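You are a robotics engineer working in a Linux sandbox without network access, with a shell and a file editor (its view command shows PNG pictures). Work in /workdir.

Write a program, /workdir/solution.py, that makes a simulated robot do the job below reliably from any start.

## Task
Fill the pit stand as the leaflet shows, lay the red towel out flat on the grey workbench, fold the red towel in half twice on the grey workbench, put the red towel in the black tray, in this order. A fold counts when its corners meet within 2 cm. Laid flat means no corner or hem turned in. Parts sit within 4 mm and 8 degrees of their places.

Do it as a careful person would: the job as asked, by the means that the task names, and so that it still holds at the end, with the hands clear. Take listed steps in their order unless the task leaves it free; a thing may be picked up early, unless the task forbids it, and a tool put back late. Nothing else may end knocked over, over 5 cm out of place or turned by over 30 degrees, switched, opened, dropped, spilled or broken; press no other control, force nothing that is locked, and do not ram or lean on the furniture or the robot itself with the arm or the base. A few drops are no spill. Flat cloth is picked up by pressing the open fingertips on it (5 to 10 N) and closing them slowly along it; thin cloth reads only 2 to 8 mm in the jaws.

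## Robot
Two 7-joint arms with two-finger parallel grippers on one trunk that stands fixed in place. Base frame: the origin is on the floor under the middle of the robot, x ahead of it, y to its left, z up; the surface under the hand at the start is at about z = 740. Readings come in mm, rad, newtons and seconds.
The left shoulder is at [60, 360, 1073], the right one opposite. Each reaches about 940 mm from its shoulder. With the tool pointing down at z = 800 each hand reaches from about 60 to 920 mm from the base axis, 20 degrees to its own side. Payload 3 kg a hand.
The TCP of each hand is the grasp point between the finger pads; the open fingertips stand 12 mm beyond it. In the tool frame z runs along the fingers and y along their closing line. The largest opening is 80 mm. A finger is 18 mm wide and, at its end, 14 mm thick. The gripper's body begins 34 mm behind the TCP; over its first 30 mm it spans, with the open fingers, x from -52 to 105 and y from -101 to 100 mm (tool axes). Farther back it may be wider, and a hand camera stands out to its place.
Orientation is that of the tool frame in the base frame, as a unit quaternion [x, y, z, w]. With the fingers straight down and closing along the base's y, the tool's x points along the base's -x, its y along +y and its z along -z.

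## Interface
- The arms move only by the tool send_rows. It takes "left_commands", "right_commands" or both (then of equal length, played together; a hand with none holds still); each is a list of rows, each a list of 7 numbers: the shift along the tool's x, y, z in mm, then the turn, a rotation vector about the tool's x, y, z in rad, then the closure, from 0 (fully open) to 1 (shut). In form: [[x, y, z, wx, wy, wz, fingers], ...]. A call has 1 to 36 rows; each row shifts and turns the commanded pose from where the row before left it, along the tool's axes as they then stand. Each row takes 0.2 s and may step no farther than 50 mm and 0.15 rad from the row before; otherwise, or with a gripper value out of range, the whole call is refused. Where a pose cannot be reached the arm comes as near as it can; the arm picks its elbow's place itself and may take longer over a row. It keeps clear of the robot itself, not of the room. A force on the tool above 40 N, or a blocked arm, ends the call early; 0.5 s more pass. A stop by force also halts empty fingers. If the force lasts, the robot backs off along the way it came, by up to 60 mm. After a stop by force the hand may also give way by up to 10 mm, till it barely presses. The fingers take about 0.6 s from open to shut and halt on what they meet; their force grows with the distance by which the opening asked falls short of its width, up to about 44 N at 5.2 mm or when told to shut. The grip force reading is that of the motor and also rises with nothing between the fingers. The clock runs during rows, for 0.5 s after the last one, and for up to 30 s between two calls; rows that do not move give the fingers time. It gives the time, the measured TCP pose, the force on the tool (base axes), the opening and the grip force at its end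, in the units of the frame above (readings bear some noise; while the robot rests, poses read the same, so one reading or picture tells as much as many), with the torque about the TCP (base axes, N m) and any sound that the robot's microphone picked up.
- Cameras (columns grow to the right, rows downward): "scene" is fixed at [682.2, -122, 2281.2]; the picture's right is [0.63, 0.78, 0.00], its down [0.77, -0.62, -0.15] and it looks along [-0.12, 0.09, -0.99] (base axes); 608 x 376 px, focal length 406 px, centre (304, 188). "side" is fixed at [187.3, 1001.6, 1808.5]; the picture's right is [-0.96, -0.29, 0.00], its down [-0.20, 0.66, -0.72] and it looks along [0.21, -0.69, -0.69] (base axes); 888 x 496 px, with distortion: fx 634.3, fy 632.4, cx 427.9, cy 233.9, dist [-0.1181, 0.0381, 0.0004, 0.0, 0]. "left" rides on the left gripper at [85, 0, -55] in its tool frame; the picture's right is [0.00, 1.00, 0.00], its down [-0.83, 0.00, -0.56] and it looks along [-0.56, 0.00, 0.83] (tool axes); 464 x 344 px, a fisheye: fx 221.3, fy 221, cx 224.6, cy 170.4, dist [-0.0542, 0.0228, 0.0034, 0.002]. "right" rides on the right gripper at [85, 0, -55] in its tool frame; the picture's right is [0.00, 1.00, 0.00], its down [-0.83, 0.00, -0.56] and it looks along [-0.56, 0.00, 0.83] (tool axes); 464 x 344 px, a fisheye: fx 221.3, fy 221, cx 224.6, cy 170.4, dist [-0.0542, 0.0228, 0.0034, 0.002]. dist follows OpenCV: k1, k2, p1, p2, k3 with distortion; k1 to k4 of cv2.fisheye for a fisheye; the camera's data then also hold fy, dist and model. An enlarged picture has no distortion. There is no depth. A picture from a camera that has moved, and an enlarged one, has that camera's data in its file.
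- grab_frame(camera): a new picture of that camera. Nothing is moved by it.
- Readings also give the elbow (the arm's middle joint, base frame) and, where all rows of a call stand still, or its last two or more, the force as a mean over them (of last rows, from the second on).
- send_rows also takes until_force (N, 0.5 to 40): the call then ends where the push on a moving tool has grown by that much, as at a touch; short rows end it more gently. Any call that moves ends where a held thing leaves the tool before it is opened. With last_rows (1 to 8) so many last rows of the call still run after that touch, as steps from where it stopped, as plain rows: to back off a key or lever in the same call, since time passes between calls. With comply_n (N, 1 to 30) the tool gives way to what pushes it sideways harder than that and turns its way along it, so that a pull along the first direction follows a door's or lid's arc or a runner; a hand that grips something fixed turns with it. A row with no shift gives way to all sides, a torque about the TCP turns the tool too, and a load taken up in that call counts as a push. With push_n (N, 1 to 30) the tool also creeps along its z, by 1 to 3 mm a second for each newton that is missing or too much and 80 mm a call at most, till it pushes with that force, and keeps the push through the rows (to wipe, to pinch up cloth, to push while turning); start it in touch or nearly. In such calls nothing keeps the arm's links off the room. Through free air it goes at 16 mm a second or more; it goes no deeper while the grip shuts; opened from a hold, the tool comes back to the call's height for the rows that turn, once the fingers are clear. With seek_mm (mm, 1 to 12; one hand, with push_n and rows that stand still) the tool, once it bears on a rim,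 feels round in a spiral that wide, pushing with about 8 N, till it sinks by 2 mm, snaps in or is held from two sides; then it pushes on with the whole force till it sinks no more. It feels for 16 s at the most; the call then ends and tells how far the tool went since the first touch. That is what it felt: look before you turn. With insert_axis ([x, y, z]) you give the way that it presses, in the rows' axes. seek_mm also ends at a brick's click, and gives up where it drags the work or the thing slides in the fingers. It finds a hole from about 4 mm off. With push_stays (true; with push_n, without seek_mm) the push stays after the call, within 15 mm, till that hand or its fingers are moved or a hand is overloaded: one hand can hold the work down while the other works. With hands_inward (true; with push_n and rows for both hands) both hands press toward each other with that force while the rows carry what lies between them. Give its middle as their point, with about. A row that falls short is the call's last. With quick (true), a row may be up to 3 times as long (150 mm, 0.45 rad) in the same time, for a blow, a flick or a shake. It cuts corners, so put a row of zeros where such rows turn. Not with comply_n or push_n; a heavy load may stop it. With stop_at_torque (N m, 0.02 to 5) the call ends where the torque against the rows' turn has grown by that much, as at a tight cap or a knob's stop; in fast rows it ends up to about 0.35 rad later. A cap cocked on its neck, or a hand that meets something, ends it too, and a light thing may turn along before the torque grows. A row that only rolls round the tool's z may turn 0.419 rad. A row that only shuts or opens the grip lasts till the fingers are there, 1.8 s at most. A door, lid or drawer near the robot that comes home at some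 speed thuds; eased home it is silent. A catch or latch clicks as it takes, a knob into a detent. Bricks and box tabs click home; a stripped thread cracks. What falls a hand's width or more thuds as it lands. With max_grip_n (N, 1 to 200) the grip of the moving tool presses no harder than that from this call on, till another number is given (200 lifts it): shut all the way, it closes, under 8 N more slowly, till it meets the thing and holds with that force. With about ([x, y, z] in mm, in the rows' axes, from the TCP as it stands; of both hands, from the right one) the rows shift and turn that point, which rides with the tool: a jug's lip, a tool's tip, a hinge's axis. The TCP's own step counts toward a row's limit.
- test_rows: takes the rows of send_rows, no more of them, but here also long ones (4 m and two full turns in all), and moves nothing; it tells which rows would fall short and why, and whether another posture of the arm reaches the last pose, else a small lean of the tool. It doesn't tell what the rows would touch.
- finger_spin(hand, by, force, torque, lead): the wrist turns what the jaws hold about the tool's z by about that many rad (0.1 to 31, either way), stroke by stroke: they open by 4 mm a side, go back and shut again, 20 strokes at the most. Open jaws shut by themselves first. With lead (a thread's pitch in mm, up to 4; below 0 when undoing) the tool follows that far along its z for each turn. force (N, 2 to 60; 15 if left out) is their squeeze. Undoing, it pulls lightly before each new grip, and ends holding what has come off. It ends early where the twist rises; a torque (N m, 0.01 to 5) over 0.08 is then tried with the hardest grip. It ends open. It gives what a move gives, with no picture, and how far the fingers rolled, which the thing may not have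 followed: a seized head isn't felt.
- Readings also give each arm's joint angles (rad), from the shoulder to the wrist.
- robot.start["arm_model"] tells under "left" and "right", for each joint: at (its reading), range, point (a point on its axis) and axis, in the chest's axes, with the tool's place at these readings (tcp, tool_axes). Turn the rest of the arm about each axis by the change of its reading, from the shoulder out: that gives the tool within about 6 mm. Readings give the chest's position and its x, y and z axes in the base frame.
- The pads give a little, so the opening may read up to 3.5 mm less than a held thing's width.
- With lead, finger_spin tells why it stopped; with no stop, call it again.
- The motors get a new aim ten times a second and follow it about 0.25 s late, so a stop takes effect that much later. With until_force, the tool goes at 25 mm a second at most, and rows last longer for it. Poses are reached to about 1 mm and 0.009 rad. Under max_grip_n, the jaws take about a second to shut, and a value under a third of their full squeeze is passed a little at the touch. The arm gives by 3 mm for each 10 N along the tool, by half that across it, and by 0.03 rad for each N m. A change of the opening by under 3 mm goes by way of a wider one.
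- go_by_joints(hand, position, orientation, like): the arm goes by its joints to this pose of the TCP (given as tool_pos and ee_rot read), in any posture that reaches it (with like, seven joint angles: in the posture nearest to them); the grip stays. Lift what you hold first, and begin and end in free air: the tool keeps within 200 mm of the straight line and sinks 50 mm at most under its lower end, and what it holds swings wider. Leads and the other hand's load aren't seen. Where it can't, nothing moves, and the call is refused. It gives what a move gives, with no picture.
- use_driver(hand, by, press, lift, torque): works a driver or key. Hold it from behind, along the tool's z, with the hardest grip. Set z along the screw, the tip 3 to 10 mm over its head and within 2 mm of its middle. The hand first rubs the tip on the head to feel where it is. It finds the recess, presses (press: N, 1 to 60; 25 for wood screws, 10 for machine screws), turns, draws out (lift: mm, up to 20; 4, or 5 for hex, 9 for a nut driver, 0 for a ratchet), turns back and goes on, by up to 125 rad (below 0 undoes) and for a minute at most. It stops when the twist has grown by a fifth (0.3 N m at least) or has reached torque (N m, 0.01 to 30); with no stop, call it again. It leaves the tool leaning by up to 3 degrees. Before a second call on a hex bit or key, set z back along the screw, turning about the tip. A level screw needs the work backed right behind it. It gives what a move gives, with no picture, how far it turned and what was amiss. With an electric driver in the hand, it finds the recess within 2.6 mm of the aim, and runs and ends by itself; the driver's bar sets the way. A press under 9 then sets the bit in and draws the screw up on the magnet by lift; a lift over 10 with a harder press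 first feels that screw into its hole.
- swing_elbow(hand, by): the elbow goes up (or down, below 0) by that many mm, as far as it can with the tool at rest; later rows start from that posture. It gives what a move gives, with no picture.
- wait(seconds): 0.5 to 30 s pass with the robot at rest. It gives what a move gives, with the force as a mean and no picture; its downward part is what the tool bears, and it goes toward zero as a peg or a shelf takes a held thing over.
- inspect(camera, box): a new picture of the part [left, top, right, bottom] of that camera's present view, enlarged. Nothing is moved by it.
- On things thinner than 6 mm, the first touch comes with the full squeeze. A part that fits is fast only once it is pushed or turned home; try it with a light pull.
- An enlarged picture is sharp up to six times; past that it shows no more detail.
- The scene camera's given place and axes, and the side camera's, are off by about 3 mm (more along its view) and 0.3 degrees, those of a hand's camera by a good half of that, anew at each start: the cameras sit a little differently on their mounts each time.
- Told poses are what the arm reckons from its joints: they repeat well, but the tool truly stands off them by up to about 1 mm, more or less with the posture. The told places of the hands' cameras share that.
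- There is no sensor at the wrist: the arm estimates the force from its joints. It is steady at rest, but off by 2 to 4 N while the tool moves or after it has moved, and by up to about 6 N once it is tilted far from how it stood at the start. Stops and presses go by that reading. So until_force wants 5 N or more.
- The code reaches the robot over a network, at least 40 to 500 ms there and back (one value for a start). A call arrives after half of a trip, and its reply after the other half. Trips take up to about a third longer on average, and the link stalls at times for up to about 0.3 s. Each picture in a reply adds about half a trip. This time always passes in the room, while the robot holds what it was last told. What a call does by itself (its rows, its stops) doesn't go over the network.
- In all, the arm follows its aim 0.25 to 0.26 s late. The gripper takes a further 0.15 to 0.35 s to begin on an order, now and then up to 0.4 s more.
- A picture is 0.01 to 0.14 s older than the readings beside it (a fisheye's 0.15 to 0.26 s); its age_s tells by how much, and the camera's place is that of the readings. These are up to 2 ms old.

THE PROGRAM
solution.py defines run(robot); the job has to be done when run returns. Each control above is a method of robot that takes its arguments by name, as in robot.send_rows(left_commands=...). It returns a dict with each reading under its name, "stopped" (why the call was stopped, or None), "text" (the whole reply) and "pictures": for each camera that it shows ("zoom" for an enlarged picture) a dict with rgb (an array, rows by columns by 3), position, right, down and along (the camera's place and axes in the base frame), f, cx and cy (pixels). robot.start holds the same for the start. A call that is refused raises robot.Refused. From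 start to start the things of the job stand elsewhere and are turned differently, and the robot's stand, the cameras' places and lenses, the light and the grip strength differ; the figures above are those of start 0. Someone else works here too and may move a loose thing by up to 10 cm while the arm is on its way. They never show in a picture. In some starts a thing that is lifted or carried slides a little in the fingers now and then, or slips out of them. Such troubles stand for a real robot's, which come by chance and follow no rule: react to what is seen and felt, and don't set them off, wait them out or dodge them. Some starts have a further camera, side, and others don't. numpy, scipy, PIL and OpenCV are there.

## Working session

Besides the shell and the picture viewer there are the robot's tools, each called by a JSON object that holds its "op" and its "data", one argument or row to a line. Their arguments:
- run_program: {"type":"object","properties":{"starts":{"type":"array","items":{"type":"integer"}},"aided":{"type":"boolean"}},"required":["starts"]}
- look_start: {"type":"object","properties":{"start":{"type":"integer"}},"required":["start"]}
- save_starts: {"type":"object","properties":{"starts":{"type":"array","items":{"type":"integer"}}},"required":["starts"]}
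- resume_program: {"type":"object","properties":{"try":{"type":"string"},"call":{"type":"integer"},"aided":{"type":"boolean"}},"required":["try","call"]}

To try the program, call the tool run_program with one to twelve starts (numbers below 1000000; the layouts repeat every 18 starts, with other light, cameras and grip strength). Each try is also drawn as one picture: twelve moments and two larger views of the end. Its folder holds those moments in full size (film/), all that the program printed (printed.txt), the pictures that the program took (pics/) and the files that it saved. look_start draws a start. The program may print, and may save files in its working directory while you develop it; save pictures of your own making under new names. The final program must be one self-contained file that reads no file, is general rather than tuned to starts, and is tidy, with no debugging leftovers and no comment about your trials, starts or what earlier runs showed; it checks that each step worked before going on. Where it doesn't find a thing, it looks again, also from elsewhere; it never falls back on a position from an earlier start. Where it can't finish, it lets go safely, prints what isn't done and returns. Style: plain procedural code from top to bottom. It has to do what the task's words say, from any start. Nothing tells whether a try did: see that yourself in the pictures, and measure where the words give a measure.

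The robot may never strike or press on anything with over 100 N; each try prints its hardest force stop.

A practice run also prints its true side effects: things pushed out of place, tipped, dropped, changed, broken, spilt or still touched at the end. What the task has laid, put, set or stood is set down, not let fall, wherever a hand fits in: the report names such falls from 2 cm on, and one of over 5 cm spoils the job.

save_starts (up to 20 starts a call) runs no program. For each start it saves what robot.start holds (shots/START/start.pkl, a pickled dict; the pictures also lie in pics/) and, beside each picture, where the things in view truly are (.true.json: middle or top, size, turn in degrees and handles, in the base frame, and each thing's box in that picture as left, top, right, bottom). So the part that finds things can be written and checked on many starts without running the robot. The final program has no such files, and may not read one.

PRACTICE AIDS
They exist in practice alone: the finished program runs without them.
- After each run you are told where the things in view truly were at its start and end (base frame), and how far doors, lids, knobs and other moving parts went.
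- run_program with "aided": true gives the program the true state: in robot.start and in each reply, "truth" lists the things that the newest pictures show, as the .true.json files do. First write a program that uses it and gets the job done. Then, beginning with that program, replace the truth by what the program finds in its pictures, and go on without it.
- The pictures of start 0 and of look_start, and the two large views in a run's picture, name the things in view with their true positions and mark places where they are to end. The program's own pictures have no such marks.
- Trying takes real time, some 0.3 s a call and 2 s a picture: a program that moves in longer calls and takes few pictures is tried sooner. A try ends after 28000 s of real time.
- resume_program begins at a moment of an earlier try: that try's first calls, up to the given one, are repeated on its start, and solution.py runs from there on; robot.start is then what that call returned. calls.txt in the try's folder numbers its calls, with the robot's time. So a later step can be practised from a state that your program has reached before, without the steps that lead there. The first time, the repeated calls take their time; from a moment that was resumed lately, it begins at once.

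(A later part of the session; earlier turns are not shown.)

```bash
cd /workdir; cat src/g_towel.py
```

```text
# ---------------------------------------------------------------- handling the towel

INSET = 16.0
PINCH_HOVER = 110.0
GENTLE_GRIP = 15.0
HANG = 250.0
# By the layers that are pinched at a hem (0: only the topmost, away from the hem): the opening, the hand's slant,
# and the height from which the fingertips feel their way down.
PINCH_OPENING = {0: 28.0, 1: 44.0, 2: 44.0, 4: 60.0}
SLANT = {0: 0.0, 1: 4.5, 2: 9.0, 4: 13.5}
FEEL_FROM = {0: 22.0, 1: 10.0, 2: 10.0, 4: 16.0}
# By the layers that are folded over: how far short of their goal the fingers stop, since they have gathered some cloth,
# and how far to the side, since the upper layers shift back in the next fold and on the way into the tray.
GATHERED = {1: 26.0, 2: 22.0}
FOLD_OFFSET = {1: 11.0, 2: -9.0}
# How far the towel slides on the bench when a hem is gathered.
DRAWN = 12.0


def strokes(path, outward, onward, layers, every=1, slants=0.0, **notes):
    """The ways for a hand to pinch so many layers at a hem and take its fingertips along a path.

    One finger comes down beside the hem, on its outward side; the hand slants so that this finger reaches the bench.
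    A slant is a level vector: where the hand's top goes, and by how many degrees. In the end the hand leaves onward
    and upward. The planner gets only every so many poses of the path.
    """
    options, outward, slants = [], np.broadcast_to(outward, np.shape(path)), np.zeros(np.shape(path)) + slants
    slants[0] = SLANT[layers] * outward[0]
    for side, lean in itertools.product((-90, 90), (0, -8, 8, -16, 16, -24, 22)):
        course = [shift(place) @ turn(np.cross(UP, slant), length(slant))
                  @ pointing_down(np.zeros(3), heading(out) + side, lean) @ shift(0, 0, -12)
                  for place, out, slant in zip(path, outward, slants)]
        poses = [raised(course[0], PINCH_HOVER), *course[::every], shift(22 * onward + 80 * UP) @ course[-1]]
        options.append(dict(notes, opening=PINCH_OPENING[layers], course=np.array(course), onward=onward, lean=(side, lean),
                            poses=poses, cost=(abs(lean) + length(slants[-1])) / 8))
    return options


def plan_strokes(options, ignore=()):
    """The best way for each of the hands to make one of its strokes; None if there is none."""
    opening = next(iter(options.values()))[0]['opening']
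    if len(options) == 2:
        best = best_pair(options, opening, ignore)
        return best and {hand: best[hand] for hand in HANDS}
    (hand, choices), = options.items()
    ways = ways_to_do(hand, choices, opening, ignore, S['parked'][OTHER[hand]])
    return {hand: ways[0]} if ways else None


def plan_for_either_hand(options):
    plans = [(plan[hand]['cost'], plan) for hand in HANDS for plan in [plan_strokes({hand: options})] if plan]
    return min(plans, key=lambda entry: entry[0], default=(0, None))[1]


def go_by_corner(hand, stroke, towel):
    """Shifts the stroke to where the hand sees the corner that it is to pinch."""
    stroke['shifted'] = corner_shift(hand, towel, stroke['corner'], np.zeros(3))
    stroke['course'] = shift(stroke['shifted']) @ stroke['course']


def go_by_goal(hand, stroke, towel):
    """Shifts a fold's stroke to where the hand sees its goal.

    Where two layers have drawn the goal closer than usual, the fingers also hold that much more cloth.
    """
    expected = stroke['shifted'] - DRAWN * stroke['onward']
    offset = corner_shift(hand, towel, stroke['goal'], expected) - expected
    offset += (towel['layers'] - 1) * np.clip(offset @ stroke['onward'], -8, 8) * stroke['onward']
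    stroke['course'] = shift(offset) @ stroke['course']


def pinch(plan, towel, above):
    """Pinches the towel where the planned strokes begin; the fingertips feel their way down from so far above."""
    if 'right' not in plan:
        park('right')
    for hand in reversed(plan):
        travel(hand, plan[hand]['joints'][0])
    move({hand: [stroke['opening']] for hand, stroke in plan.items()})
    for hand, stroke in plan.items():
        go_by_corner(hand, stroke, towel)
    tools = {hand: stroke['course'][0] @ shift(0, 0, -above) for hand, stroke in plan.items()}
    move({hand: [raised(tool, 20), tool] for hand, tool in tools.items()}, pace=20.0)
    for hand, stroke in plan.items():
        corner_shift(hand, towel, stroke['corner'], stroke['shifted'])
    S['strokes'] = {hand: stroke['course'][:1] for hand, stroke in plan.items()}
    for force in (7.0, 9.0, 10.0):
        move({hand: int(3 + 0.4 * above) * [plan[hand]['opening']] + 6 * [0.0] for hand in tools},
             push_n=force, max_grip_n=GENTLE_GRIP)
        log('pinched', [(h, plan[h]['lean'], pose_of(h)[2, 3], width_of(h)) for h in tools])
        tools = {hand: tool for hand, tool in tools.items() if width_of(hand) < 1.0}
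        if not tools:
            return
        move({hand: [plan[hand]['opening'], pose_of(hand) @ shift(0, 0, -6), plan[hand]['opening']] for hand in tools})
    raise Trouble('the fingers do not catch the towel')


def follow(plan, *stretch, pace=25.0):
    """Takes the pinched towel along a stretch of the planned strokes; tells whether it is still in the fingers."""
    S['strokes'] = {hand: stroke['course'] for hand, stroke in plan.items()}
    move({hand: stroke['course'][slice(*stretch)] for hand, stroke in plan.items()}, pace=pace)
    return min(map(width_of, plan)) > 1.0


def release(plan, sense=1):
    """Opens the fingers gently, tips the gathered hem over and rises."""
    move({hand: [width_of(hand) + wider for wider in (6, 13, 20)] for hand in plan})
    S['strokes'] = {}
    move({hand: [shift(sense * on * stroke['onward'] + up * UP) @ pose_of(hand) for on, up in ((0, 6), (22, 12), (22, 80))]
          for hand, stroke in plan.items()}, pace=15.0)


def set_towel_down():
    """Takes what the fingers hold of the towel to the end of their strokes, and lets go of it there."""
    if S['strokes']:
        passed = max(length(place_of(course - pose_of(hand))).argmin() for hand, course in S['strokes'].items())
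        move({hand: course[passed:] for hand, course in S['strokes'].items()}, pace=20.0, may_stop=True)
        move({hand: [20.0, 32.0] for hand in S['strokes']}, may_stop=True)
        S['strokes'] = {}
    for hand in HANDS:
        rise(hand)


# ---------------------------------------------------------------- folding

def arc(begin, end):
    """The way of a hem that is folded over. It comes down at a low angle, so that the cloth stays taut."""
    angle = np.linspace(0, np.pi, 13)[:, None]
    left = (1 + np.cos(angle)) / 2
    return end - left * (end - begin) + np.minimum(0.38 * np.sin(angle), 0.55 * left) * length(end - begin) * UP


def plan_fold(corners, layers):
    """The strokes that fold one layer from right to left, or two layers away from the robot; None if there are none."""
    corners = np.roll(corners, layers - 2, 0)
    offset = FOLD_OFFSET[layers] * unit(corners[1] - corners[0])
    options = {}
    for hand, (corner, goal, beside, across) in (('left', corners[[0, 3, 1, 2]]), ('right', corners[[1, 2, 0, 3]])):
        onward = unit(goal - corner)
        path = arc(corner + INSET * (onward + unit(beside - corner)),
                   goal + offset - GATHERED[layers] * onward + INSET * unit(across - goal) + (2 * LAYER * layers - 1) * UP)
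        options[hand] = strokes(path, -onward, onward, layers, 6, corner=corner, goal=goal)
    return plan_strokes(options)


def fold(towel):
    """Folds the towel in half; on the way the hands look where the corners have to go."""
    plan = plan_fold(quadrangle(towel), towel['layers'])
    if not plan:
        S['sheet'] = None
        return lay_flat(towel)
    pinch(plan, towel, FEEL_FROM[towel['layers']])
    peek('pinched')
    if not follow(plan, 1, 5):
        follow(plan, 3, None, -1)
        return release(plan, -1)
    follow(plan, 5, 9)
    S['folds'] += 1
    S['corners laid'] = [(stroke['goal'], 0.0) for stroke in plan.values()]
    for hand, stroke in plan.items():
        go_by_goal(hand, stroke, towel)
    peek('mid')
    follow(plan, 9, None, pace=15.0)
    peek('end')
    return release(plan)


# ---------------------------------------------------------------- making room

def sheet_edge(sheet):
    corners = rectangle(sheet, TOWEL_SIZE)
    return np.linspace(corners, np.roll(corners, 1, 0), 12).reshape(-1, 3)


def tray_aside(edges, clearance):
    """How far to the right the tray has to go to clear each of the edges; infinite if the bench ends before."""
    tray = S['poses']['tray']
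    most = carry(inverse(S['poses']['bench']), solid_of('tray', tray))[:, 1].min() + BENCH_SIZE[1] / 2 - 10
    asides = np.arange(0, max(most, 1), 10)
    local = (edges + asides[:, None, None, None] * (0, 1, 0) - place_of(tray)) @ tray[:3, :3]
    enough = length(np.maximum(np.abs(local[..., :2]) - TRAY_SIZE / 2, 0)).min(-1) > clearance
    return np.where(enough.any(0), asides[enough.argmax(0)], np.inf)


def can_fold_on(sheet, aside, size):
    """Tells whether both folds can be made on a towel of this size."""
    tray = S['poses']['tray']
    note('tray', 'tray', shift(0, -aside, 0) @ tray)
    able = (plan_fold(rectangle(sheet @ shift(6, size[1] / 2 - 74, 0), (size[0], 148)), 2)
            and plan_fold(rectangle(sheet @ shift(6, 0, 0), size), 1))
    note('tray', 'tray', tray)
    return bool(able)


def choose_sheet():
    """Where the towel is to be laid flat."""
    middle = place_of(S['poses']['bench'])
    sheets = np.array([shift(at_height(middle + (x, y, 0), CLOTH_Z)) @ turn(UP, angle)
                       for x in range(-250, -120, 10) for y in range(-280, -60, 10) for angle in range(-16, 17, 8)])
    edges = np.array([sheet_edge(sheet) for sheet in sheets])
    aside = tray_aside(edges, 40)
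    balls = np.vstack([carry(pointing_down((x, 146, 14), 90, 8), HAND_BALLS[:, :3]) for x in (-135, 122)])
    balls = np.array([carry(sheet, balls) for sheet in sheets])
    hand_room = np.min([(distance_to(name, balls) - np.tile(HAND_BALLS[:, 3], 2)).min(1)
                        for name in S['obstacles'] if name != 'tray'], 0)
    room = free_room(edges, ['tray']).min(1)
    room_ahead = free_room(edges + (HANG - 150) * sheets[:, None, :3, 0], ['tray']).min(1)
    cost = (length((place_of(sheets) - (530, -90, CLOTH_Z)) / 70) ** 2 + [abs(heading(sheet[:3, 0]) + 5) / 8 for sheet in sheets]
            + 3 * gap_cost(room - 6) + np.maximum(30 - hand_room, 0) / 4 + 8 * (hand_room < 0) + np.maximum(-room_ahead, 0) / 5
            + 2 * (aside > 0) + aside / 60 + 50 * (room < 6))
    likely = []
    while len(likely) < 20 and np.isfinite(cost.min()):
        likely.append(cost.argmin())
        cost += 5 * (length(edges - edges[likely[-1]]).max(1) < 20)
    for spare, best in itertools.product(((30, 12), (14, 8), (2, 2)), likely):
        if can_fold_on(sheets[best], aside[best], TOWEL_SIZE + spare):
            log('sheet', spare, likely.index(best), place_of(sheets[best]) - middle, round(heading(sheets[best][:3, 0])), 'aside', aside[best], 'room %.0f hand %.0f' % (room[best], hand_room[best]))
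            return sheets[best]
    raise Trouble('there is no room to lay the towel flat')


def find_tray(views):
    """Finds the tray anew in the first of the views that shows it; tells how far it is from where it was thought to be."""
    before = S['poses']['tray']
    for view in views:
        pose, share = refine(view, SHAPES['tray'], before, ON_THE_LEVEL, 5.0)
        log('tray share', view['camera'], share, place_of(pose - before))
        if share < 0.55:
            pose = find_large(view, 'tray') if 'along' not in view else None
        if pose is not None:
            note('tray', 'tray', pose)
            return place_of(pose - before)
    raise Trouble('the tray is not seen')


def depth_in_tray(places):
    """How far inside the tray's rim the places are."""
    return (TRAY_SIZE / 2 - np.abs(carry(inverse(S['poses']['tray']), places)[..., :2])).min(-1)


def look_at_tray(hand):
    return find_tray(itertools.chain([look(hand, solid_of('tray', S['poses']['tray']))], clear_views()))


def slide_tray(by, towel):
    """Takes the tray by its rim, clear of the towel, and slides it; keeps how far it has been slid in all."""
    tray, options = S['poses']['tray'], []
    for quarter, half in enumerate(np.tile(TRAY_SIZE / 2, 2)):
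        side = tray @ turn(UP, 90 * quarter)
        begin = carry(side, (half + 3.5, 0, 18))
        dislike = 3 * abs(side[:3, 1] @ unit(by)) + max(35 - length((towel['rim'] - begin)[:, :2]).min(), 0) / 2
        options += [dict(o, cost=o['cost'] + dislike, outward=side[:3, 0])
                    for o in strokes([begin, begin + by], side[:3, 0], np.zeros(3), 0)]
    plan = plan_strokes({'right': options}, ['tray'])
    if not plan:
        raise Trouble('the tray cannot be slid')
    travel('right', plan['right']['joints'][0])
    move({'right': [26.0]})
    offset = look_at_tray('right')
    if length(offset) > 12 or length(joints_of('right') - plan['right']['joints'][0]) > 0.3:
        return
    begin, end = shift(offset) @ plan['right']['course']
    move({'right': [raised(begin, 20)]}, pace=20.0)
    if lower_to_touch('right', begin, 8.0) and pose_of('right')[2, 3] > begin[2, 3] + 6:
        raise Trouble('the hand met something at the rim of the tray')
    inward = shift(-5 * plan['right']['outward'])
    for steps in ([8.0, 0.0, 0.0, 0.0], [inward @ end], [18.0], [inward @ raised(end, 80)]):
        move({'right': steps}, pace=15.0, may_stop=True, max_grip_n=200.0)
    note('tray', 'tray', shift(by) @ S['poses']['tray'])
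    S['tray slid'] = S['tray slid'] + by
    S['tray slid'] = S['tray slid'] + look_at_tray('right')
    log('tray slid', S['tray slid'])


# ---------------------------------------------------------------- laying the towel flat

def corner_pinch(corner, toward, layers):
    """Where to pinch a corner, and the way out across the hem that runs most nearly in that direction."""
    hem, other = sorted(corner['hems'], key=lambda hem: -hem @ toward)
    inward = unit(other - (other @ hem) * hem)
    return corner['place'] + INSET * (1 if layers else 2) * (inward + hem * (1 + max(other @ hem, 0))), -inward


def drag(towel, corner, layers, path, above):
    """Takes a corner along a path, which is reckoned from where it lies; False if no hand can."""
    options = []
    for toward in corner['hems']:
        begin, outward = corner_pinch(corner, toward, layers)
        options += strokes(begin + [np.zeros(3), *path], outward, outward, layers, corner=corner['place'])
    plan = plan_for_either_hand(options)
    if plan:
        log('drag', list(plan), path[-1])
        pinch(plan, towel, above)
        follow(plan, 1, None)
        release(plan)
        S['corners laid'] = [(corner['place'] + path[-1], corner['doubt'] - 1)]
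    return bool(plan)


def drag_closer(towel, corner, layers):
    """Pulls the towel by a corner toward the near left of its place, into the left hand's reach."""
    by = carry(S['sheet'], (-40, 110, 0)) - corner['place']
    by = unit(by) * min(length(by), np.clip(length((corner['place'] - shoulder('left'))[:2]) - 750, 80, 260))
    return length(by) > 50 and drag(towel, corner, layers, [45 * UP, 0.8 * by + 40 * UP, by + 3 * UP], FEEL_FROM[layers])


def lift_off_tray(towel):
    """Lifts a towel that has come unfolded on the tray, and trails it onto its place."""
    for corner in sorted(towel['corners'], key=lambda corner: corner['doubt'] - abs(depth_in_tray(corner['place'])) / 20):
        by = carry(S['sheet'], (-40, 110, 0)) - corner['place']
        if drag(towel, corner, 0, [300 * UP, 0.3 * by + 300 * UP, by + 10 * UP], 50.0):
            return
    raise Trouble('no hand can take the towel off the tray')


def plan_spread(sheet, corners, layers):
    """The strokes that lift the towel by two corners, let it hang and draw it down onto the bench; or None.

    They go farther than the towel is long: the drag pulls out pleats, and a hem that has turned under.
    """
    across = corners['left']['place'] - corners['right']['place']
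    options, span, ahead = {}, length(across) - 2 * INSET, sheet[:3, 0]
    for hand in HANDS:
        begin, outward = corner_pinch(corners[hand], -SIDE[hand] * across, layers)
        slack, taut = SIDE[hand] * min(span - 20, 230) / 2, SIDE[hand] * (TOWEL_SIZE[1] / 2 - INSET - 1.5)
        path = carry(sheet, [(HANG, slack, 330), (HANG, taut, 330), (HANG - 4, taut, 295), (HANG - 70, taut, 245),
                             (65, taut, 140), (-40, taut, 45), (-114, taut, 3)])
        outward = 2 * [outward] + 7 * [np.sign(outward @ np.cross(across, UP)) * ahead]
        options[hand] = [option for last in (0, 14) for option in strokes(
            [begin, begin + 170 * UP, *path], outward, -ahead, layers, 2,
            np.outer((0, 0, -22, -22, -22, -18, -10, 0, last), ahead), corner=corners[hand]['place'])]
    return plan_strokes(options)


def spread(towel, corners, layers):
    """Spreads the towel by two corners; False if the hands can't."""
    plan = plan_spread(S['sheet'], corners, layers)
    if not plan:
        return False
    log('spread', layers)
    pinch(plan, towel, FEEL_FROM[layers])
    S['spreads'] += 1
    follow(plan, 1, 3, pace=30.0)
    if move({hand: [plan[hand]['course'][3]] for hand in HANDS}, pace=5.0, may_stop=True, until_force=7.0):
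        for hand, stroke in plan.items():
            short = place_of(pose_of(hand) - stroke['course'][3])
            stroke['course'] = shift(short + 2 * unit(short)) @ stroke['course']
    follow(plan, 4, None)
    log('pinched widths', width_of('left'), width_of('right'))
    release(plan)
    S['corners laid'] = [(place_of(stroke['course'][-1]) + 25 * stroke['onward'], corners[hand]['doubt'] + 0.5)
                         for hand, stroke in plan.items()]
    return True


def lay_flat(towel):
    """One step toward a flat towel: makes room, pulls it within reach, or spreads it by two corners."""
    if S['sheet'] is None:
        S['sheet'] = choose_sheet()
    S['folds'], S['in tray'] = None, False
    if depth_in_tray(towel['rim']).max() > 20:
        return lift_off_tray(towel)
    if tray_aside(sheet_edge(S['sheet'])[None], 32)[0]:
        aside = tray_aside(sheet_edge(S['sheet'])[None], 40)[0]
        if np.isinf(aside):
            S['sheet'] = None
            raise Trouble('the tray is in the way')
        return slide_tray(np.array([0, -aside, 0.0]), towel)

    def doubt(pair):
        across = pair[0]['place'] - pair[1]['place']
        return (pair[0]['doubt'] + pair[1]['doubt'] + max(length(across) - 335, 150 - length(across), 0) / 10
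                + abs(wrap(heading(across) - 90)) / 90 + S['spreads'] * S['chance'].random())

    stacked = shortfall(towel) < 40 and towel['size'].prod() < 0.7 * TOWEL_SIZE.prod()
    layers = 0 if S['spreads'] and stacked else 1
    pairs = sorted(((doubt(pair), *pair) for pair in itertools.permutations(towel['corners'], 2)
                    if pair[0]['place'][1] > pair[1]['place'][1] - 100), key=lambda entry: entry[0])
    log('pairs', [(round(d, 1), l['place'][:2].astype(int), r['place'][:2].astype(int)) for d, l, r in pairs[:3]])
    while pairs:
        likely = [entry for entry in pairs if entry[0] < pairs[0][0] + 1.5]
        pairs = pairs[len(likely):]
        if (any(spread(towel, {'left': left, 'right': right}, layers) for _, left, right in likely)
                or any(drag_closer(towel, corner, layers) for corner in likely[0][1:])):
            return None
    raise Trouble('no hand can get at a corner of the towel')


# ---------------------------------------------------------------- putting the towel away

def put_in_tray(towel):
    """Draws the folded towel by its closed corner over a corner of the tray.

    Its open corners trail on the bench and over the rim, which keeps them together.
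    """
    tray = max((raised_to(S['poses']['tray'], BENCH_Z) @ turn(UP, 45 + 90 * quarter) for quarter in range(4)),
               key=lambda pose: pose[:3, 0] @ way(-135))
    onward = tray[:3, 0]
    apex = towel['rim'][np.argmax(towel['rim'] @ onward)]
    outward = unit(apex - towel['rim'].mean(0))
    begin = apex - 22 * outward + 6 * UP
    stations = [(x, 0, z) for x, z in ((-175, 55), (-110, 62), (0, 50)) if x > carry(inverse(tray), begin)[0] + 20]
    path = [begin, begin + 28 * UP, *carry(tray, stations + [(60, 0, 38), (72, 0, 24)])]
    plan = plan_for_either_hand([option for slant in (0, 15) for option in strokes(
        path, 2 * [outward] + (len(path) - 2) * [onward], onward, 4, slants=-slant * onward, corner=apex)])
    hand = plan and next(iter(plan))
    cramped = not plan or (plan[hand]['cost'] > 6 and S['tray slid'][0] < 30 and not S['in tray'])
    if cramped:
        return slide_tray(np.array([45.0, 0, 0]), towel) if S['tray slid'][0] < 60 else lay_flat(towel)
    pinch(plan, towel, FEEL_FROM[4])
    peek('held', hand)
    S['in tray'] = True
    follow(plan, 1, 3, pace=12.0)
    with contextlib.suppress(Trouble):
        close_view = look(hand, solid_of('tray', S['poses']['tray'])); tw('at rim')
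        moved = find_tray(itertools.chain([close_view], itertools.islice(charts(), len(S['fixed']))))
        if length(moved) > 10:
            plan[hand]['course'] = shift(moved) @ plan[hand]['course']
    follow(plan, 3, None, pace=12.0)
    return release(plan)


def tend_towel():
    """Looks how far the towel has got and takes the next step; tells whether all is done."""
    towel = see_towel(2 ** (S['folds'] or 0))
    tw('seen'); log('size', towel['size'], 'short %.0f' % shortfall(towel))
    with contextlib.suppress(Trouble):
        find_tray([towel['view']])
    if (S['folds'] or lies_flat(towel)) and not S['in tray']:
        look_down_on(towel['pose'], towel['size']); tw('top')
    if lies_flat(towel):
        S.update({'folds': 0, 'spreads': 1, 'flat size': towel['size']})
        fold(dict(towel, layers=1))
    elif S['folds'] and lies_folded(towel, S['flat size'] / (1, 2)):
        S['folds'] = 1
        fold(dict(towel, layers=2))
    elif S['folds'] != 2 or not lies_folded(towel, S['flat size'] / 2):
        lay_flat(towel)
    elif depth_in_tray(towel['rim']).min() < -8:
        put_in_tray(towel)
    elif length(S['tray slid']) > 20:
        slide_tray(-S['tray slid'], towel)
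    else:
        return True
    return False


def begin_with_towel():
    forget('towel')
    S.update({'folds': None, 'spreads': 0, 'sheet': None, 'corners laid': [], 'strokes': {},
              'tray slid': np.zeros(3), 'in tray': False})
```

```bash
cd /workdir; cat src/a_core.py
```

```text
"""Fill the pit stand, lay the red towel flat, fold it twice and put it in the tray.

Lengths are in mm. A pose is a 4 x 4 matrix in the base frame. Angles are in degrees,
except for joint angles and rotation vectors.
"""
import contextlib
import itertools

import cv2
import numpy as np
from scipy import ndimage
from scipy.optimize import least_squares
from scipy.spatial.transform import Rotation

HANDS = ('left', 'right')
OTHER = {'left': 'right', 'right': 'left'}
SIDE = {'left': 1.0, 'right': -1.0}
BENCH_Z = 740.0
HOVER_Z = BENCH_Z + 210.0
UP = np.array([0.0, 0.0, 1.0])
FULL_OPENING = 80.0

# What the program has learned so far in this run.
S = {}


class Trouble(Exception):
    """A step did not work."""


# ---------------------------------------------------------------- poses

def unit(v):
    v = np.asarray(v, float)
    return v / (np.linalg.norm(v, axis=-1, keepdims=True) + 1e-12)


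def length(v):
    return np.linalg.norm(v, axis=-1)


def heading(v):
    return float(np.degrees(np.arctan2(v[1], v[0])))


def way(angle):
    """The level unit vector with this heading."""
    return np.array([np.cos(np.radians(angle)), np.sin(np.radians(angle)), 0.0])


def wrap(angle, period=360.0):
    return (angle + period / 2) % period - period / 2


def at_height(p, z):
    return np.array([p[0], p[1], z], float)


def shift(x, y=None, z=None):
    pose = np.eye(4)
    pose[:3, 3] = x if y is None else (x, y, z)
    return pose


def turn(axis, angle):
    pose = np.eye(4)
    pose[:3, :3] = Rotation.from_rotvec(unit(axis) * np.radians(angle)).as_matrix()
    return pose


def nudge(six):
    """The pose given by a shift and a rotation vector."""
    pose = shift(six[:3])
    pose[:3, :3] = Rotation.from_rotvec(six[3:]).as_matrix()
    return pose


def frame(origin, y_axis, z_axis):
    z = unit(z_axis)
    x = unit(np.cross(y_axis, z))
    pose = shift(origin)
    pose[:3, :3] = np.column_stack([x, np.cross(z, x), z])
    return pose


def inverse(pose):
    return np.linalg.inv(pose)


def place_of(pose):
    return pose[..., :3, 3].copy()


def carry(pose, points):
    return np.asarray(points, float) @ pose[:3, :3].T + pose[:3, 3]


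def raised(pose, by):
    return shift(0, 0, by) @ pose


def raised_to(pose, z):
    return raised(pose, z - pose[2, 3])


def angle_between(a, b):
    return float(np.degrees(Rotation.from_matrix(a[:3, :3].T @ b[:3, :3]).magnitude()))


def pointing_down(place, camera_heading, lean=0.0):
    """A tool pose with its camera on the given side; a positive lean lowers the camera."""
    return frame(place, way(camera_heading - 90), -UP) @ turn([0, 1, 0], -lean)


def blend(a, b, parts):
    """Poses on the straight way from a to b."""
    parts = np.asarray(parts, float)[:, None]
    spin = Rotation.from_matrix(a[:3, :3].T @ b[:3, :3]).as_rotvec()
    poses = np.tile(np.eye(4), (len(parts), 1, 1))
    poses[:, :3, :3] = a[:3, :3] @ Rotation.from_rotvec(parts * spin).as_matrix()
    poses[:, :3, 3] = a[:3, 3] + parts * (b[:3, 3] - a[:3, 3])
    return poses


def block(pose, size, corner=0.0):
    """A piece of an obstacle: a box that stands on the pose's origin, with rounded upright edges."""
    return pose @ shift(0, 0, size[2] / 2), np.asarray(size, float) / 2, corner


def box_corners(centre, size):
    return np.asarray(centre, float) + np.array(list(itertools.product((-.5, .5), repeat=3))) * size


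# ---------------------------------------------------------------- the arms' kinematics

# Balls that cover the right arm when it stands straight up: link, place from the shoulder, radius.
ARM_BALLS = np.array([
    (0, 0, 0, -270, 85), (1, 0, 0, -170, 64), (1, 0, -25, -90, 62), (1, 0, -70, 0, 62),
    (2, 0, 70, 0, 62), (2, 0, 0, 0, 62), (2, 0, 35, 80, 62), (2, 0, 0, 160, 62),
    (3, 0, 0, 230, 60), (3, 82, 60, 316, 55), (4, 82, 0, 316, 55), (4, 82, -60, 316, 55),
    (4, 30, -25, 375, 56), (5, 0, 0, 455, 60), (5, 0, 40, 520, 50), (5, 0, 75, 575, 40),
    (5, 0, 88, 635, 42), (5, 0, 82, 700, 52), (5, 0, 35, 700, 52), (6, 0, -5, 700, 52),
    (6, -45, 0, 700, 52), (6, -88, 0, 660, 50), (6, -88, 0, 715, 50), (7, -88, 0, 770, 48)], float)
# Balls that cover the hand and its camera, and one finger at zero opening: place from the TCP, radius.
HAND_BALLS = np.array(
    [(-58, 0, -122, 32), (-28, 0, -60, 24), (86, 0, -58, 22), (55, 0, -78, 15)]
    + [(0, y, -55, 23) for y in (-82, -55, -28, 0, 28, 55, 82)]
    + [(0, y, -78, 28) for y in (-75, -38, 0, 38, 75)], float)
FINGER_BALLS = np.array([(0, 15, -28, 12), (0, 11, -12, 11), (0, 6, 4, 9)], float)
FIRST_HAND_BALL = len(ARM_BALLS)
FIRST_FINGER_BALL = FIRST_HAND_BALL + len(HAND_BALLS)
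LOAD_BALLS = 3
RADII = np.concatenate([ARM_BALLS[:, 4], HAND_BALLS[:, 3], FINGER_BALLS[:, 3], FINGER_BALLS[:, 3],
                        [15.0] * LOAD_BALLS])
JOINT_MARGIN = 0.1
STRETCHED_ELBOW = 0.62
HAND_TO_HAND_GAP = 6.0


def link_motions(points, axes, angles):
    """How each link is moved when the joints turn by the angles (postures x 7)."""
    motions = [np.tile(np.eye(4), (len(angles), 1, 1))]
    for point, axis, angle in zip(points, axes, angles.T):
        skew = np.cross(np.eye(3), axis)
        step = motions[0].copy()
        step[:, :3, :3] += (np.sin(angle)[:, None, None] * skew
                            + (1 - np.cos(angle))[:, None, None] * (skew @ skew))
        step[:, :3, 3] = point - step[:, :3, :3] @ point
        motions.append(motions[-1] @ step)
    return np.stack(motions, 1)


def read_arm(start, hand):
    """The arm's joints and tool as they stand with all joint angles at zero."""
    told = start['arm_model'][hand]
    chest = np.array(start['chest position'])
    points, axes = chest + told['point'], unit(told['axis'])
    tool = shift(chest + told['tcp'])
    tool[:3, :3] = Rotation.from_matrix(np.array(told['tool_axes']).T).as_matrix()
    back = link_motions(points, axes, -np.array([told['at']]))[0]
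    limits = np.array(told['range']) + [JOINT_MARGIN, -JOINT_MARGIN]
    limits[3, 0] = STRETCHED_ELBOW
    return {'points': np.array([carry(m, p) for m, p in zip(back, points)]),
            'axes': np.array([m[:3, :3] @ a for m, a in zip(back, axes)]),
            'tool': back[7] @ tool, 'low': limits[:, 0], 'high': limits[:, 1]}


def shoulder(hand):
    return S['arms'][hand]['points'][0]


def tool_poses(hand, joints):
    arm = S['arms'][hand]
    return link_motions(arm['points'], arm['axes'], joints)[:, 7] @ arm['tool']


def solve_joints(hand, joints, goals, rounds, keep_first=False):
    """Moves each posture to its goal by the least joint motion, as the controller does."""
    arm = S['arms'][hand]
    for done in range(rounds + 1):
        motions = link_motions(arm['points'], arm['axes'], joints)
        tool = motions[:, 7] @ arm['tool']
        spin = Rotation.from_matrix(goals[:, :3, :3] @ tool[:, :3, :3].transpose(0, 2, 1)).as_rotvec()
        miss = np.hstack([(goals[:, :3, 3] - tool[:, :3, 3]) / 300, spin])
        if done == rounds:
            return joints, length(miss) < 0.006
        axes = np.einsum('njab,jb->nja', motions[:, :7, :3, :3], arm['axes'])
        points = np.einsum('njab,jb->nja', motions[:, :7, :3, :3], arm['points']) + motions[:, :7, :3, 3]
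        effect = np.concatenate([np.cross(axes, tool[:, None, :3, 3] - points) / 300, axes], 2)
        if keep_first:
            effect[:, 0] = 0
        gram = effect.transpose(0, 2, 1) @ effect + 1e-4 * np.eye(6)
        step = (effect @ np.linalg.solve(gram, miss[..., None]))[..., 0]
        joints = joints + step / np.maximum(1, np.abs(step).max(1, keepdims=True) / 0.5)


def ball_places(hand, joints, opening):
    """Where the balls of the arm, the hand and what it holds are (postures x balls x 3)."""
    arm = S['arms'][hand]
    finger = FINGER_BALLS[:, :3] + [0, opening / 2, 0]
    on_tool = np.vstack([HAND_BALLS[:, :3], finger, finger * [1, -1, 1], S['load'][hand]])
    at_zero = np.vstack([arm['points'][0] + ARM_BALLS[:, 1:4] * [1, -SIDE[hand], 1], carry(arm['tool'], on_tool)])
    links = np.concatenate([ARM_BALLS[:, 0].astype(int), [7] * len(on_tool)])
    motions = link_motions(arm['points'], arm['axes'], joints)[:, links]
    return np.einsum('nkab,kb->nka', motions[..., :3, :3], at_zero) + motions[..., :3, 3]


def set_load(hand, ends=((0, 0, -50), (0, 0, -50))):
    """Tells the planner from where to where, in the tool frame, the held thing reaches."""
    S['load'][hand] = np.linspace(ends[0], ends[1], LOAD_BALLS)


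def distance_to(obstacle, points):
    """How far the points are from the named obstacle; below 0 inside it."""
    distances = []
    for pose, half, corner in S['obstacles'][obstacle]:
        beyond = np.abs((points - pose[:3, 3]) @ pose[:3, :3]) - half + (corner, corner, 0)
        aside = length(np.maximum(beyond[..., :2], 0)) + np.minimum(beyond[..., :2].max(-1), 0) - corner
        beyond = np.stack([aside, beyond[..., 2]], -1)
        distances.append(length(np.maximum(beyond, 0)) + np.minimum(beyond.max(-1), 0))
    return np.min(distances, 0)


def ball_gap(a, radii_a, b, radii_b):
    squares = (a * a).sum(-1)[..., :, None] + (b * b).sum(-1)[..., None, :] - 2 * a @ np.swapaxes(b, -1, -2)
    return (np.sqrt(np.maximum(squares, 0)) - radii_a[:, None] - radii_b).min((-1, -2))


def room_gap(balls, ignore=()):
    """The least gap from the arm to the bench, the known obstacles and its own base."""
    spare = (RADII + np.where(np.arange(len(RADII)) < FIRST_HAND_BALL, 10, 0))[:balls.shape[1]]
    gap = (balls[:, 4:FIRST_FINGER_BALL, 2] - spare[4:FIRST_FINGER_BALL]).min(1) - BENCH_Z
    for name in S['obstacles']:
        if name not in ignore:
            gap = np.minimum(gap, (distance_to(name, balls[:, 7:]) - spare[7:]).min(1))
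    return np.minimum(gap, ball_gap(balls[:, :7], RADII[:7], balls[:, 16:], spare[16:]) - 20)


def arms_gap(balls, other_balls):
    """The least gap between the two arms, fingers and loads apart."""
    n = FIRST_FINGER_BALL
    spare = RADII[:n] + np.where(np.arange(n) < FIRST_HAND_BALL, 5, 0)
    return ball_gap(balls[..., :n, :], spare, other_balls[..., :n, :], spare) - HAND_TO_HAND_GAP


def balls_now(hand):
    return ball_places(hand, joints_of(hand)[None], width_of(hand))


def gap_cost(gap):
    return 30.0 / (np.clip(gap, 0, 40) + 4.0)


def ways_to_do(hand, options, opening, ignore=(), other_arm=None):
    """The postures in which the arm gets through an option's poses, the best first.

    An option is a dict with 'poses' (equally many in each) and 'cost'. The other arm is given by its balls.
    After troubles, chance has a say, so that a way that has failed is not tried again and again.
    """
    arm = S['arms'][hand]
    swings = np.array([0, .4, -.4, .8, -.8, 1.2, -1.2, 1.6, -1.6])
    paths = np.array([np.concatenate([o['poses'][:1]] + [blend(a, b, (1 / 3, 2 / 3, 1)) for a, b
                                                          in zip(o['poses'], o['poses'][1:])]) for o in options])
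    which = np.repeat(np.arange(len(options)), len(swings))
    swing = np.tile(swings, len(options))
    first = paths[which, 0]
    wrist = first[:, :3, 3] - 207 * first[:, :3, 2] - shoulder(hand)
    bearing = np.arctan2(wrist[:, 1], wrist[:, 0])
    joints = np.tile([0, 0.3, 0, 2.1, 0, 0.9, 0], (len(which), 1))
    joints[:, 0] = -SIDE[hand] * (bearing + swing)
    joints[:, 2] = SIDE[hand] * swing
    roll = tool_poses(hand, joints)[:, :3, :3].transpose(0, 2, 1) @ first[:, :3, :3]
    joints[:, 6] = -SIDE[hand] * np.arctan2(roll[:, 1, 0] - roll[:, 0, 1], roll[:, 0, 0] + roll[:, 1, 1])
    joints, _ = solve_joints(hand, joints, first, 12, keep_first=True)
    middle = (arm['low'] + arm['high']) / 2
    joints = middle + wrap(joints - middle, 2 * np.pi)
    track, least = joints[:, None][:, :0], np.full(len(which), np.inf)
    for k in range(paths.shape[1]):
        joints, good = solve_joints(hand, joints, paths[which, k], 3)
        balls = ball_places(hand, joints, opening)
        least = np.minimum(least, room_gap(balls[:, :-LOAD_BALLS], ignore))
        if other_arm is not None:
            least = np.minimum(least, arms_gap(balls, other_arm))
        good &= (least > 0) & (joints > arm['low']).all(1) & (joints < arm['high']).all(1)
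        track = np.concatenate([track, joints[:, None]], 1)
        joints, track, least, which, swing = (a[good] for a in (joints, track, least, which, swing))
        if not len(which):
            return []
    slack = np.minimum(track - arm['low'], arm['high'] - track).min((1, 2))
    cost = (np.array([options[i]['cost'] for i in which]) + gap_cost(least) + np.abs(swing)
            + 0.2 / (np.minimum(slack, 0.5) + 0.06) + 0.15 * np.abs(track[:, 0] - joints_of(hand)).max(1)
            + 1.5 * S['troubles'] * S['chance'].random(len(options))[which])
    return [dict(options[which[i]], cost=cost[i], joints=track[i]) for i in np.argsort(cost)]


def best_pair(options, opening, ignore=()):
    """The best way for both arms to get through their poses together, or None."""
    ways = {h: ways_to_do(h, options[h], opening, ignore)[:60] for h in HANDS}
    if not all(ways.values()):
        return None
    balls = {h: np.array([ball_places(h, w['joints'], opening) for w in ways[h]], np.float32) for h in HANDS}
    right_costs = np.array([w['cost'] for w in ways['right']])
    best = None
    for left, left_balls in zip(ways['left'], balls['left']):
        if best and left['cost'] + right_costs[0] + gap_cost(np.inf) >= best['cost']:
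            break
        gap = arms_gap(balls['right'], left_balls).min(1)
        cost = np.where(gap > 0, left['cost'] + right_costs + gap_cost(gap), np.inf)
        if cost.min() < (best['cost'] if best else np.inf):
            best = {'cost': cost.min(), 'left': left, 'right': ways['right'][cost.argmin()]}
    return best


# ---------------------------------------------------------------- moving

def pose_of(hand):
    pose = shift(S['now'][hand + '_tool_pos'])
    pose[:3, :3] = Rotation.from_quat(S['now'][hand + '_ee_rot']).as_matrix()
    return pose


def joints_of(hand):
    return np.array(S['now'][hand + '_joint angles'])


def width_of(hand):
    return S['now'][hand + '_width']


def force_on(hand):
    return np.array(S['now'][hand + '_ft_force'])


def call(control, **arguments):
    """Uses one of the robot's controls and keeps its readings."""
    try:
        reply = getattr(S['robot'], control)(**arguments)
    except S['robot'].Refused as refusal:
        raise Trouble(f'{control} was refused: {refusal}')
    S['now'].update(reply)
    return reply


def move(steps, pace=40.0, may_stop=False, **manner):
    """Takes one hand or both through their steps; tells why it was stopped, or None.

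    A step is a pose to go to in a straight line, or an opening to take for one row.
    The pace is in mm a row.
    """
    rows = {h: [] for h in steps}
    last = {h: pose_of(h) for h in steps}
    for goals in zip(*steps.values()):
        count = 1
        for hand, goal in zip(steps, goals):
            if np.ndim(goal):
                count = max(count, int(np.ceil(max(length(place_of(goal - last[hand])) / pace,
                                                   angle_between(last[hand], goal) / 8.0))))
        for hand, goal in zip(steps, goals):
            if not np.ndim(goal):
                S['opening'][hand], goal = float(np.clip(goal, 0, FULL_OPENING)), last[hand]
            for pose in blend(last[hand], goal, np.arange(1, count + 1) / count):
                change = inverse(last[hand]) @ pose
                rows[hand].append([*change[:3, 3].tolist(), *Rotation.from_matrix(change[:3, :3]).as_rotvec().tolist(),
                                   1 - S['opening'][hand] / FULL_OPENING])
                last[hand] = pose
    for begin in range(0, max(map(len, rows.values())), 36):
        stopped = call('send_rows', **{h + '_commands': r[begin:begin + 36] for h, r in rows.items()},
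                       **manner)['stopped']
        if stopped and not may_stop:
            raise Trouble(stopped)
        if stopped:
            return stopped
    return None


def joint_way_gap(hand, *stations):
    """The least gap on the way through the postures; where the hand sags, the way counts as blocked."""
    joints = np.concatenate([np.linspace(a, b, 25) for a, b in zip(stations, stations[1:])])
    balls = ball_places(hand, joints[2:-2], width_of(hand))
    lowest = (balls[:, FIRST_HAND_BALL:, 2] - RADII[FIRST_HAND_BALL:]).min(1)
    sag = lowest.min() - min(lowest[0] - 20, lowest[-1] - 20, BENCH_Z + 100)
    return min(room_gap(balls).min(), arms_gap(balls, balls_now(OTHER[hand])).min(), sag)


def go_by_joints(hand, goal):
    """Turns the joints straight to the posture; a way that is long, bulges or is refused is taken in halves."""
    postures = np.linspace(joints_of(hand), goal, 3)
    poses, stride = tool_poses(hand, postures), np.abs(goal - postures[0]).max()
    if stride < 3 and length(place_of(poses[1] - (poses[0] + poses[2]) / 2)) < 120:
        try:
            stopped = call('go_by_joints', hand=hand, position=poses[2, :3, 3].tolist(), like=goal.tolist(),
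                           orientation=Rotation.from_matrix(poses[2, :3, :3]).as_quat().tolist())['stopped']
        except Trouble:
            if stride < 0.8:
                raise
        else:
            if stopped:
                raise Trouble(stopped)
            return
    go_by_joints(hand, postures[1])
    if np.abs(joints_of(hand) - postures[1]).max() > stride / 3:
        raise Trouble(f'the {hand} arm does not take the posture asked of it')
    go_by_joints(hand, goal)


def go_through(hand, postures):
    for before, joints in zip([joints_of(hand), *postures], postures):
        if np.abs(joints - before).max() > 0.01:
            go_by_joints(hand, joints)


def sidestep(hand, joints):
    """The posture itself or, if it is close to the other arm, one with the tool drawn away from that arm."""
    def gap(postures):
        return arms_gap(ball_places(hand, postures, width_of(hand)), balls_now(OTHER[hand]))

    arm, pose = S['arms'][hand], tool_poses(hand, joints[None])[0]
    if gap(joints[None]) > 70:
        return joints
    goals = np.array([shift(140 * way(angle) + up * UP) @ pose for angle in range(0, 360, 30) for up in (0, 70)])
    postures, good = solve_joints(hand, np.tile(joints, (len(goals), 1)), goals, 6)
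    postures = postures[good & (postures > arm['low']).all(1) & (postures < arm['high']).all(1)]
    return max(postures, key=lambda p: min(joint_way_gap(hand, joints, p), 15) + gap(p[None]) / 12, default=joints)


def detours(hand, first, last):
    """Ways between two postures: the direct one, some with the tool kept high, and some with the arm drawn back."""
    arm, direct = S['arms'][hand], np.linspace(first, last, 5)
    poses = tool_poses(hand, direct)
    ways = [direct[:0]]
    for height in poses[[0, -1], 2, 3].max() + (0, 70):
        goals = np.array([raised_to(pose, max(pose[2, 3], height)) for pose in poses[1:-1]])
        ways.append(solve_joints(hand, direct[1:-1], goals, 6)[0])
    ways += [direct[2:3] + [SIDE[hand] * aside, -back, 0, -back * straighten, 0, 0, 0]
             for back in (0, .2, .4, .7) for aside in (0, -.3, .3, -.6) for straighten in (0, .7, -.7)]
    return [[first, *np.clip(between, arm['low'], arm['high']), last] for between in ways]


def travel(hand, goal):
    """Brings the arm into a posture by a clear way."""
    stations = [joints_of(hand), goal]
    if joint_way_gap(hand, *stations) < 12:
        first, last = (sidestep(hand, joints) for joints in stations)
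        detour = max(detours(hand, first, last), key=lambda postures: min(joint_way_gap(hand, *postures), 15))
        if joint_way_gap(hand, *detour) < min(joint_way_gap(hand, first, first) - 2, 0):
            raise Trouble(f'the {hand} arm has no clear way')
        stations[1:1] = detour
    go_through(hand, stations)


def rise(hand, z=HOVER_Z):
    """Lifts the hand straight up, as near to the height as the arm can go without touching anything."""
    arm, pose, joints = S['arms'][hand], pose_of(hand), joints_of(hand)[None]
    top, before = pose[2, 3], -np.inf
    for height in np.linspace(top, z, 9):
        joints, good = solve_joints(hand, joints, raised_to(pose, height)[None], 3)
        balls = ball_places(hand, joints, width_of(hand))
        gaps = np.append(room_gap(balls[:, :FIRST_HAND_BALL]), arms_gap(balls, balls_now(OTHER[hand])))
        if (not good[0] or (joints < arm['low'] - 0.04).any() or (joints > arm['high'] + 0.04).any()
                or (gaps < np.minimum(before - 1, 0)).any()):
            break
        top, before = height, gaps
    if top > pose[2, 3] + 5:
        move({hand: [raised_to(pose, top)]})


def go_to_one_of(hand, options, opening=None, ignore=()):
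    """Brings the hand to the first pose of the best option and returns that option."""
    ways = ways_to_do(hand, options, width_of(hand) if opening is None else opening, ignore, balls_now(OTHER[hand]))
    if not ways:
        raise Trouble(f'the {hand} hand cannot reach {place_of(options[0]["poses"][-1]).round()}')
    travel(hand, ways[0]['joints'][0])
    return ways[0]


def parking(hand, off_the_bench=False):
    right_side = (70, 345, -90) if off_the_bench else (330, 20, -40)
    offset = (130, 330, -60) if hand == 'left' else right_side
    return {'poses': [pointing_down(shoulder(hand) + offset, heading(offset) + 180)], 'cost': 0}


def park(hand, off_the_bench=False):
    """Takes the arm out of the way of the other arm, or out of the view of the whole bench."""
    option = parking(hand, off_the_bench)
    if length(place_of(pose_of(hand) - option['poses'][0])) > 20:
        rise(hand)
        go_to_one_of(hand, [option])


def prepare(robot):
    S.clear()
    S.update(robot=robot, now=dict(robot.start), obstacles={}, load={}, parked={},
             troubles=0, chance=np.random.default_rng(0),
             arms={h: read_arm(robot.start, h) for h in HANDS},
             opening={h: min(robot.start[h + '_width'], FULL_OPENING) for h in HANDS})
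    for hand in HANDS:
        set_load(hand)
        joints = ways_to_do(hand, [parking(hand)], FULL_OPENING)[0]['joints']
        S['parked'][hand] = ball_places(hand, joints, FULL_OPENING)
```

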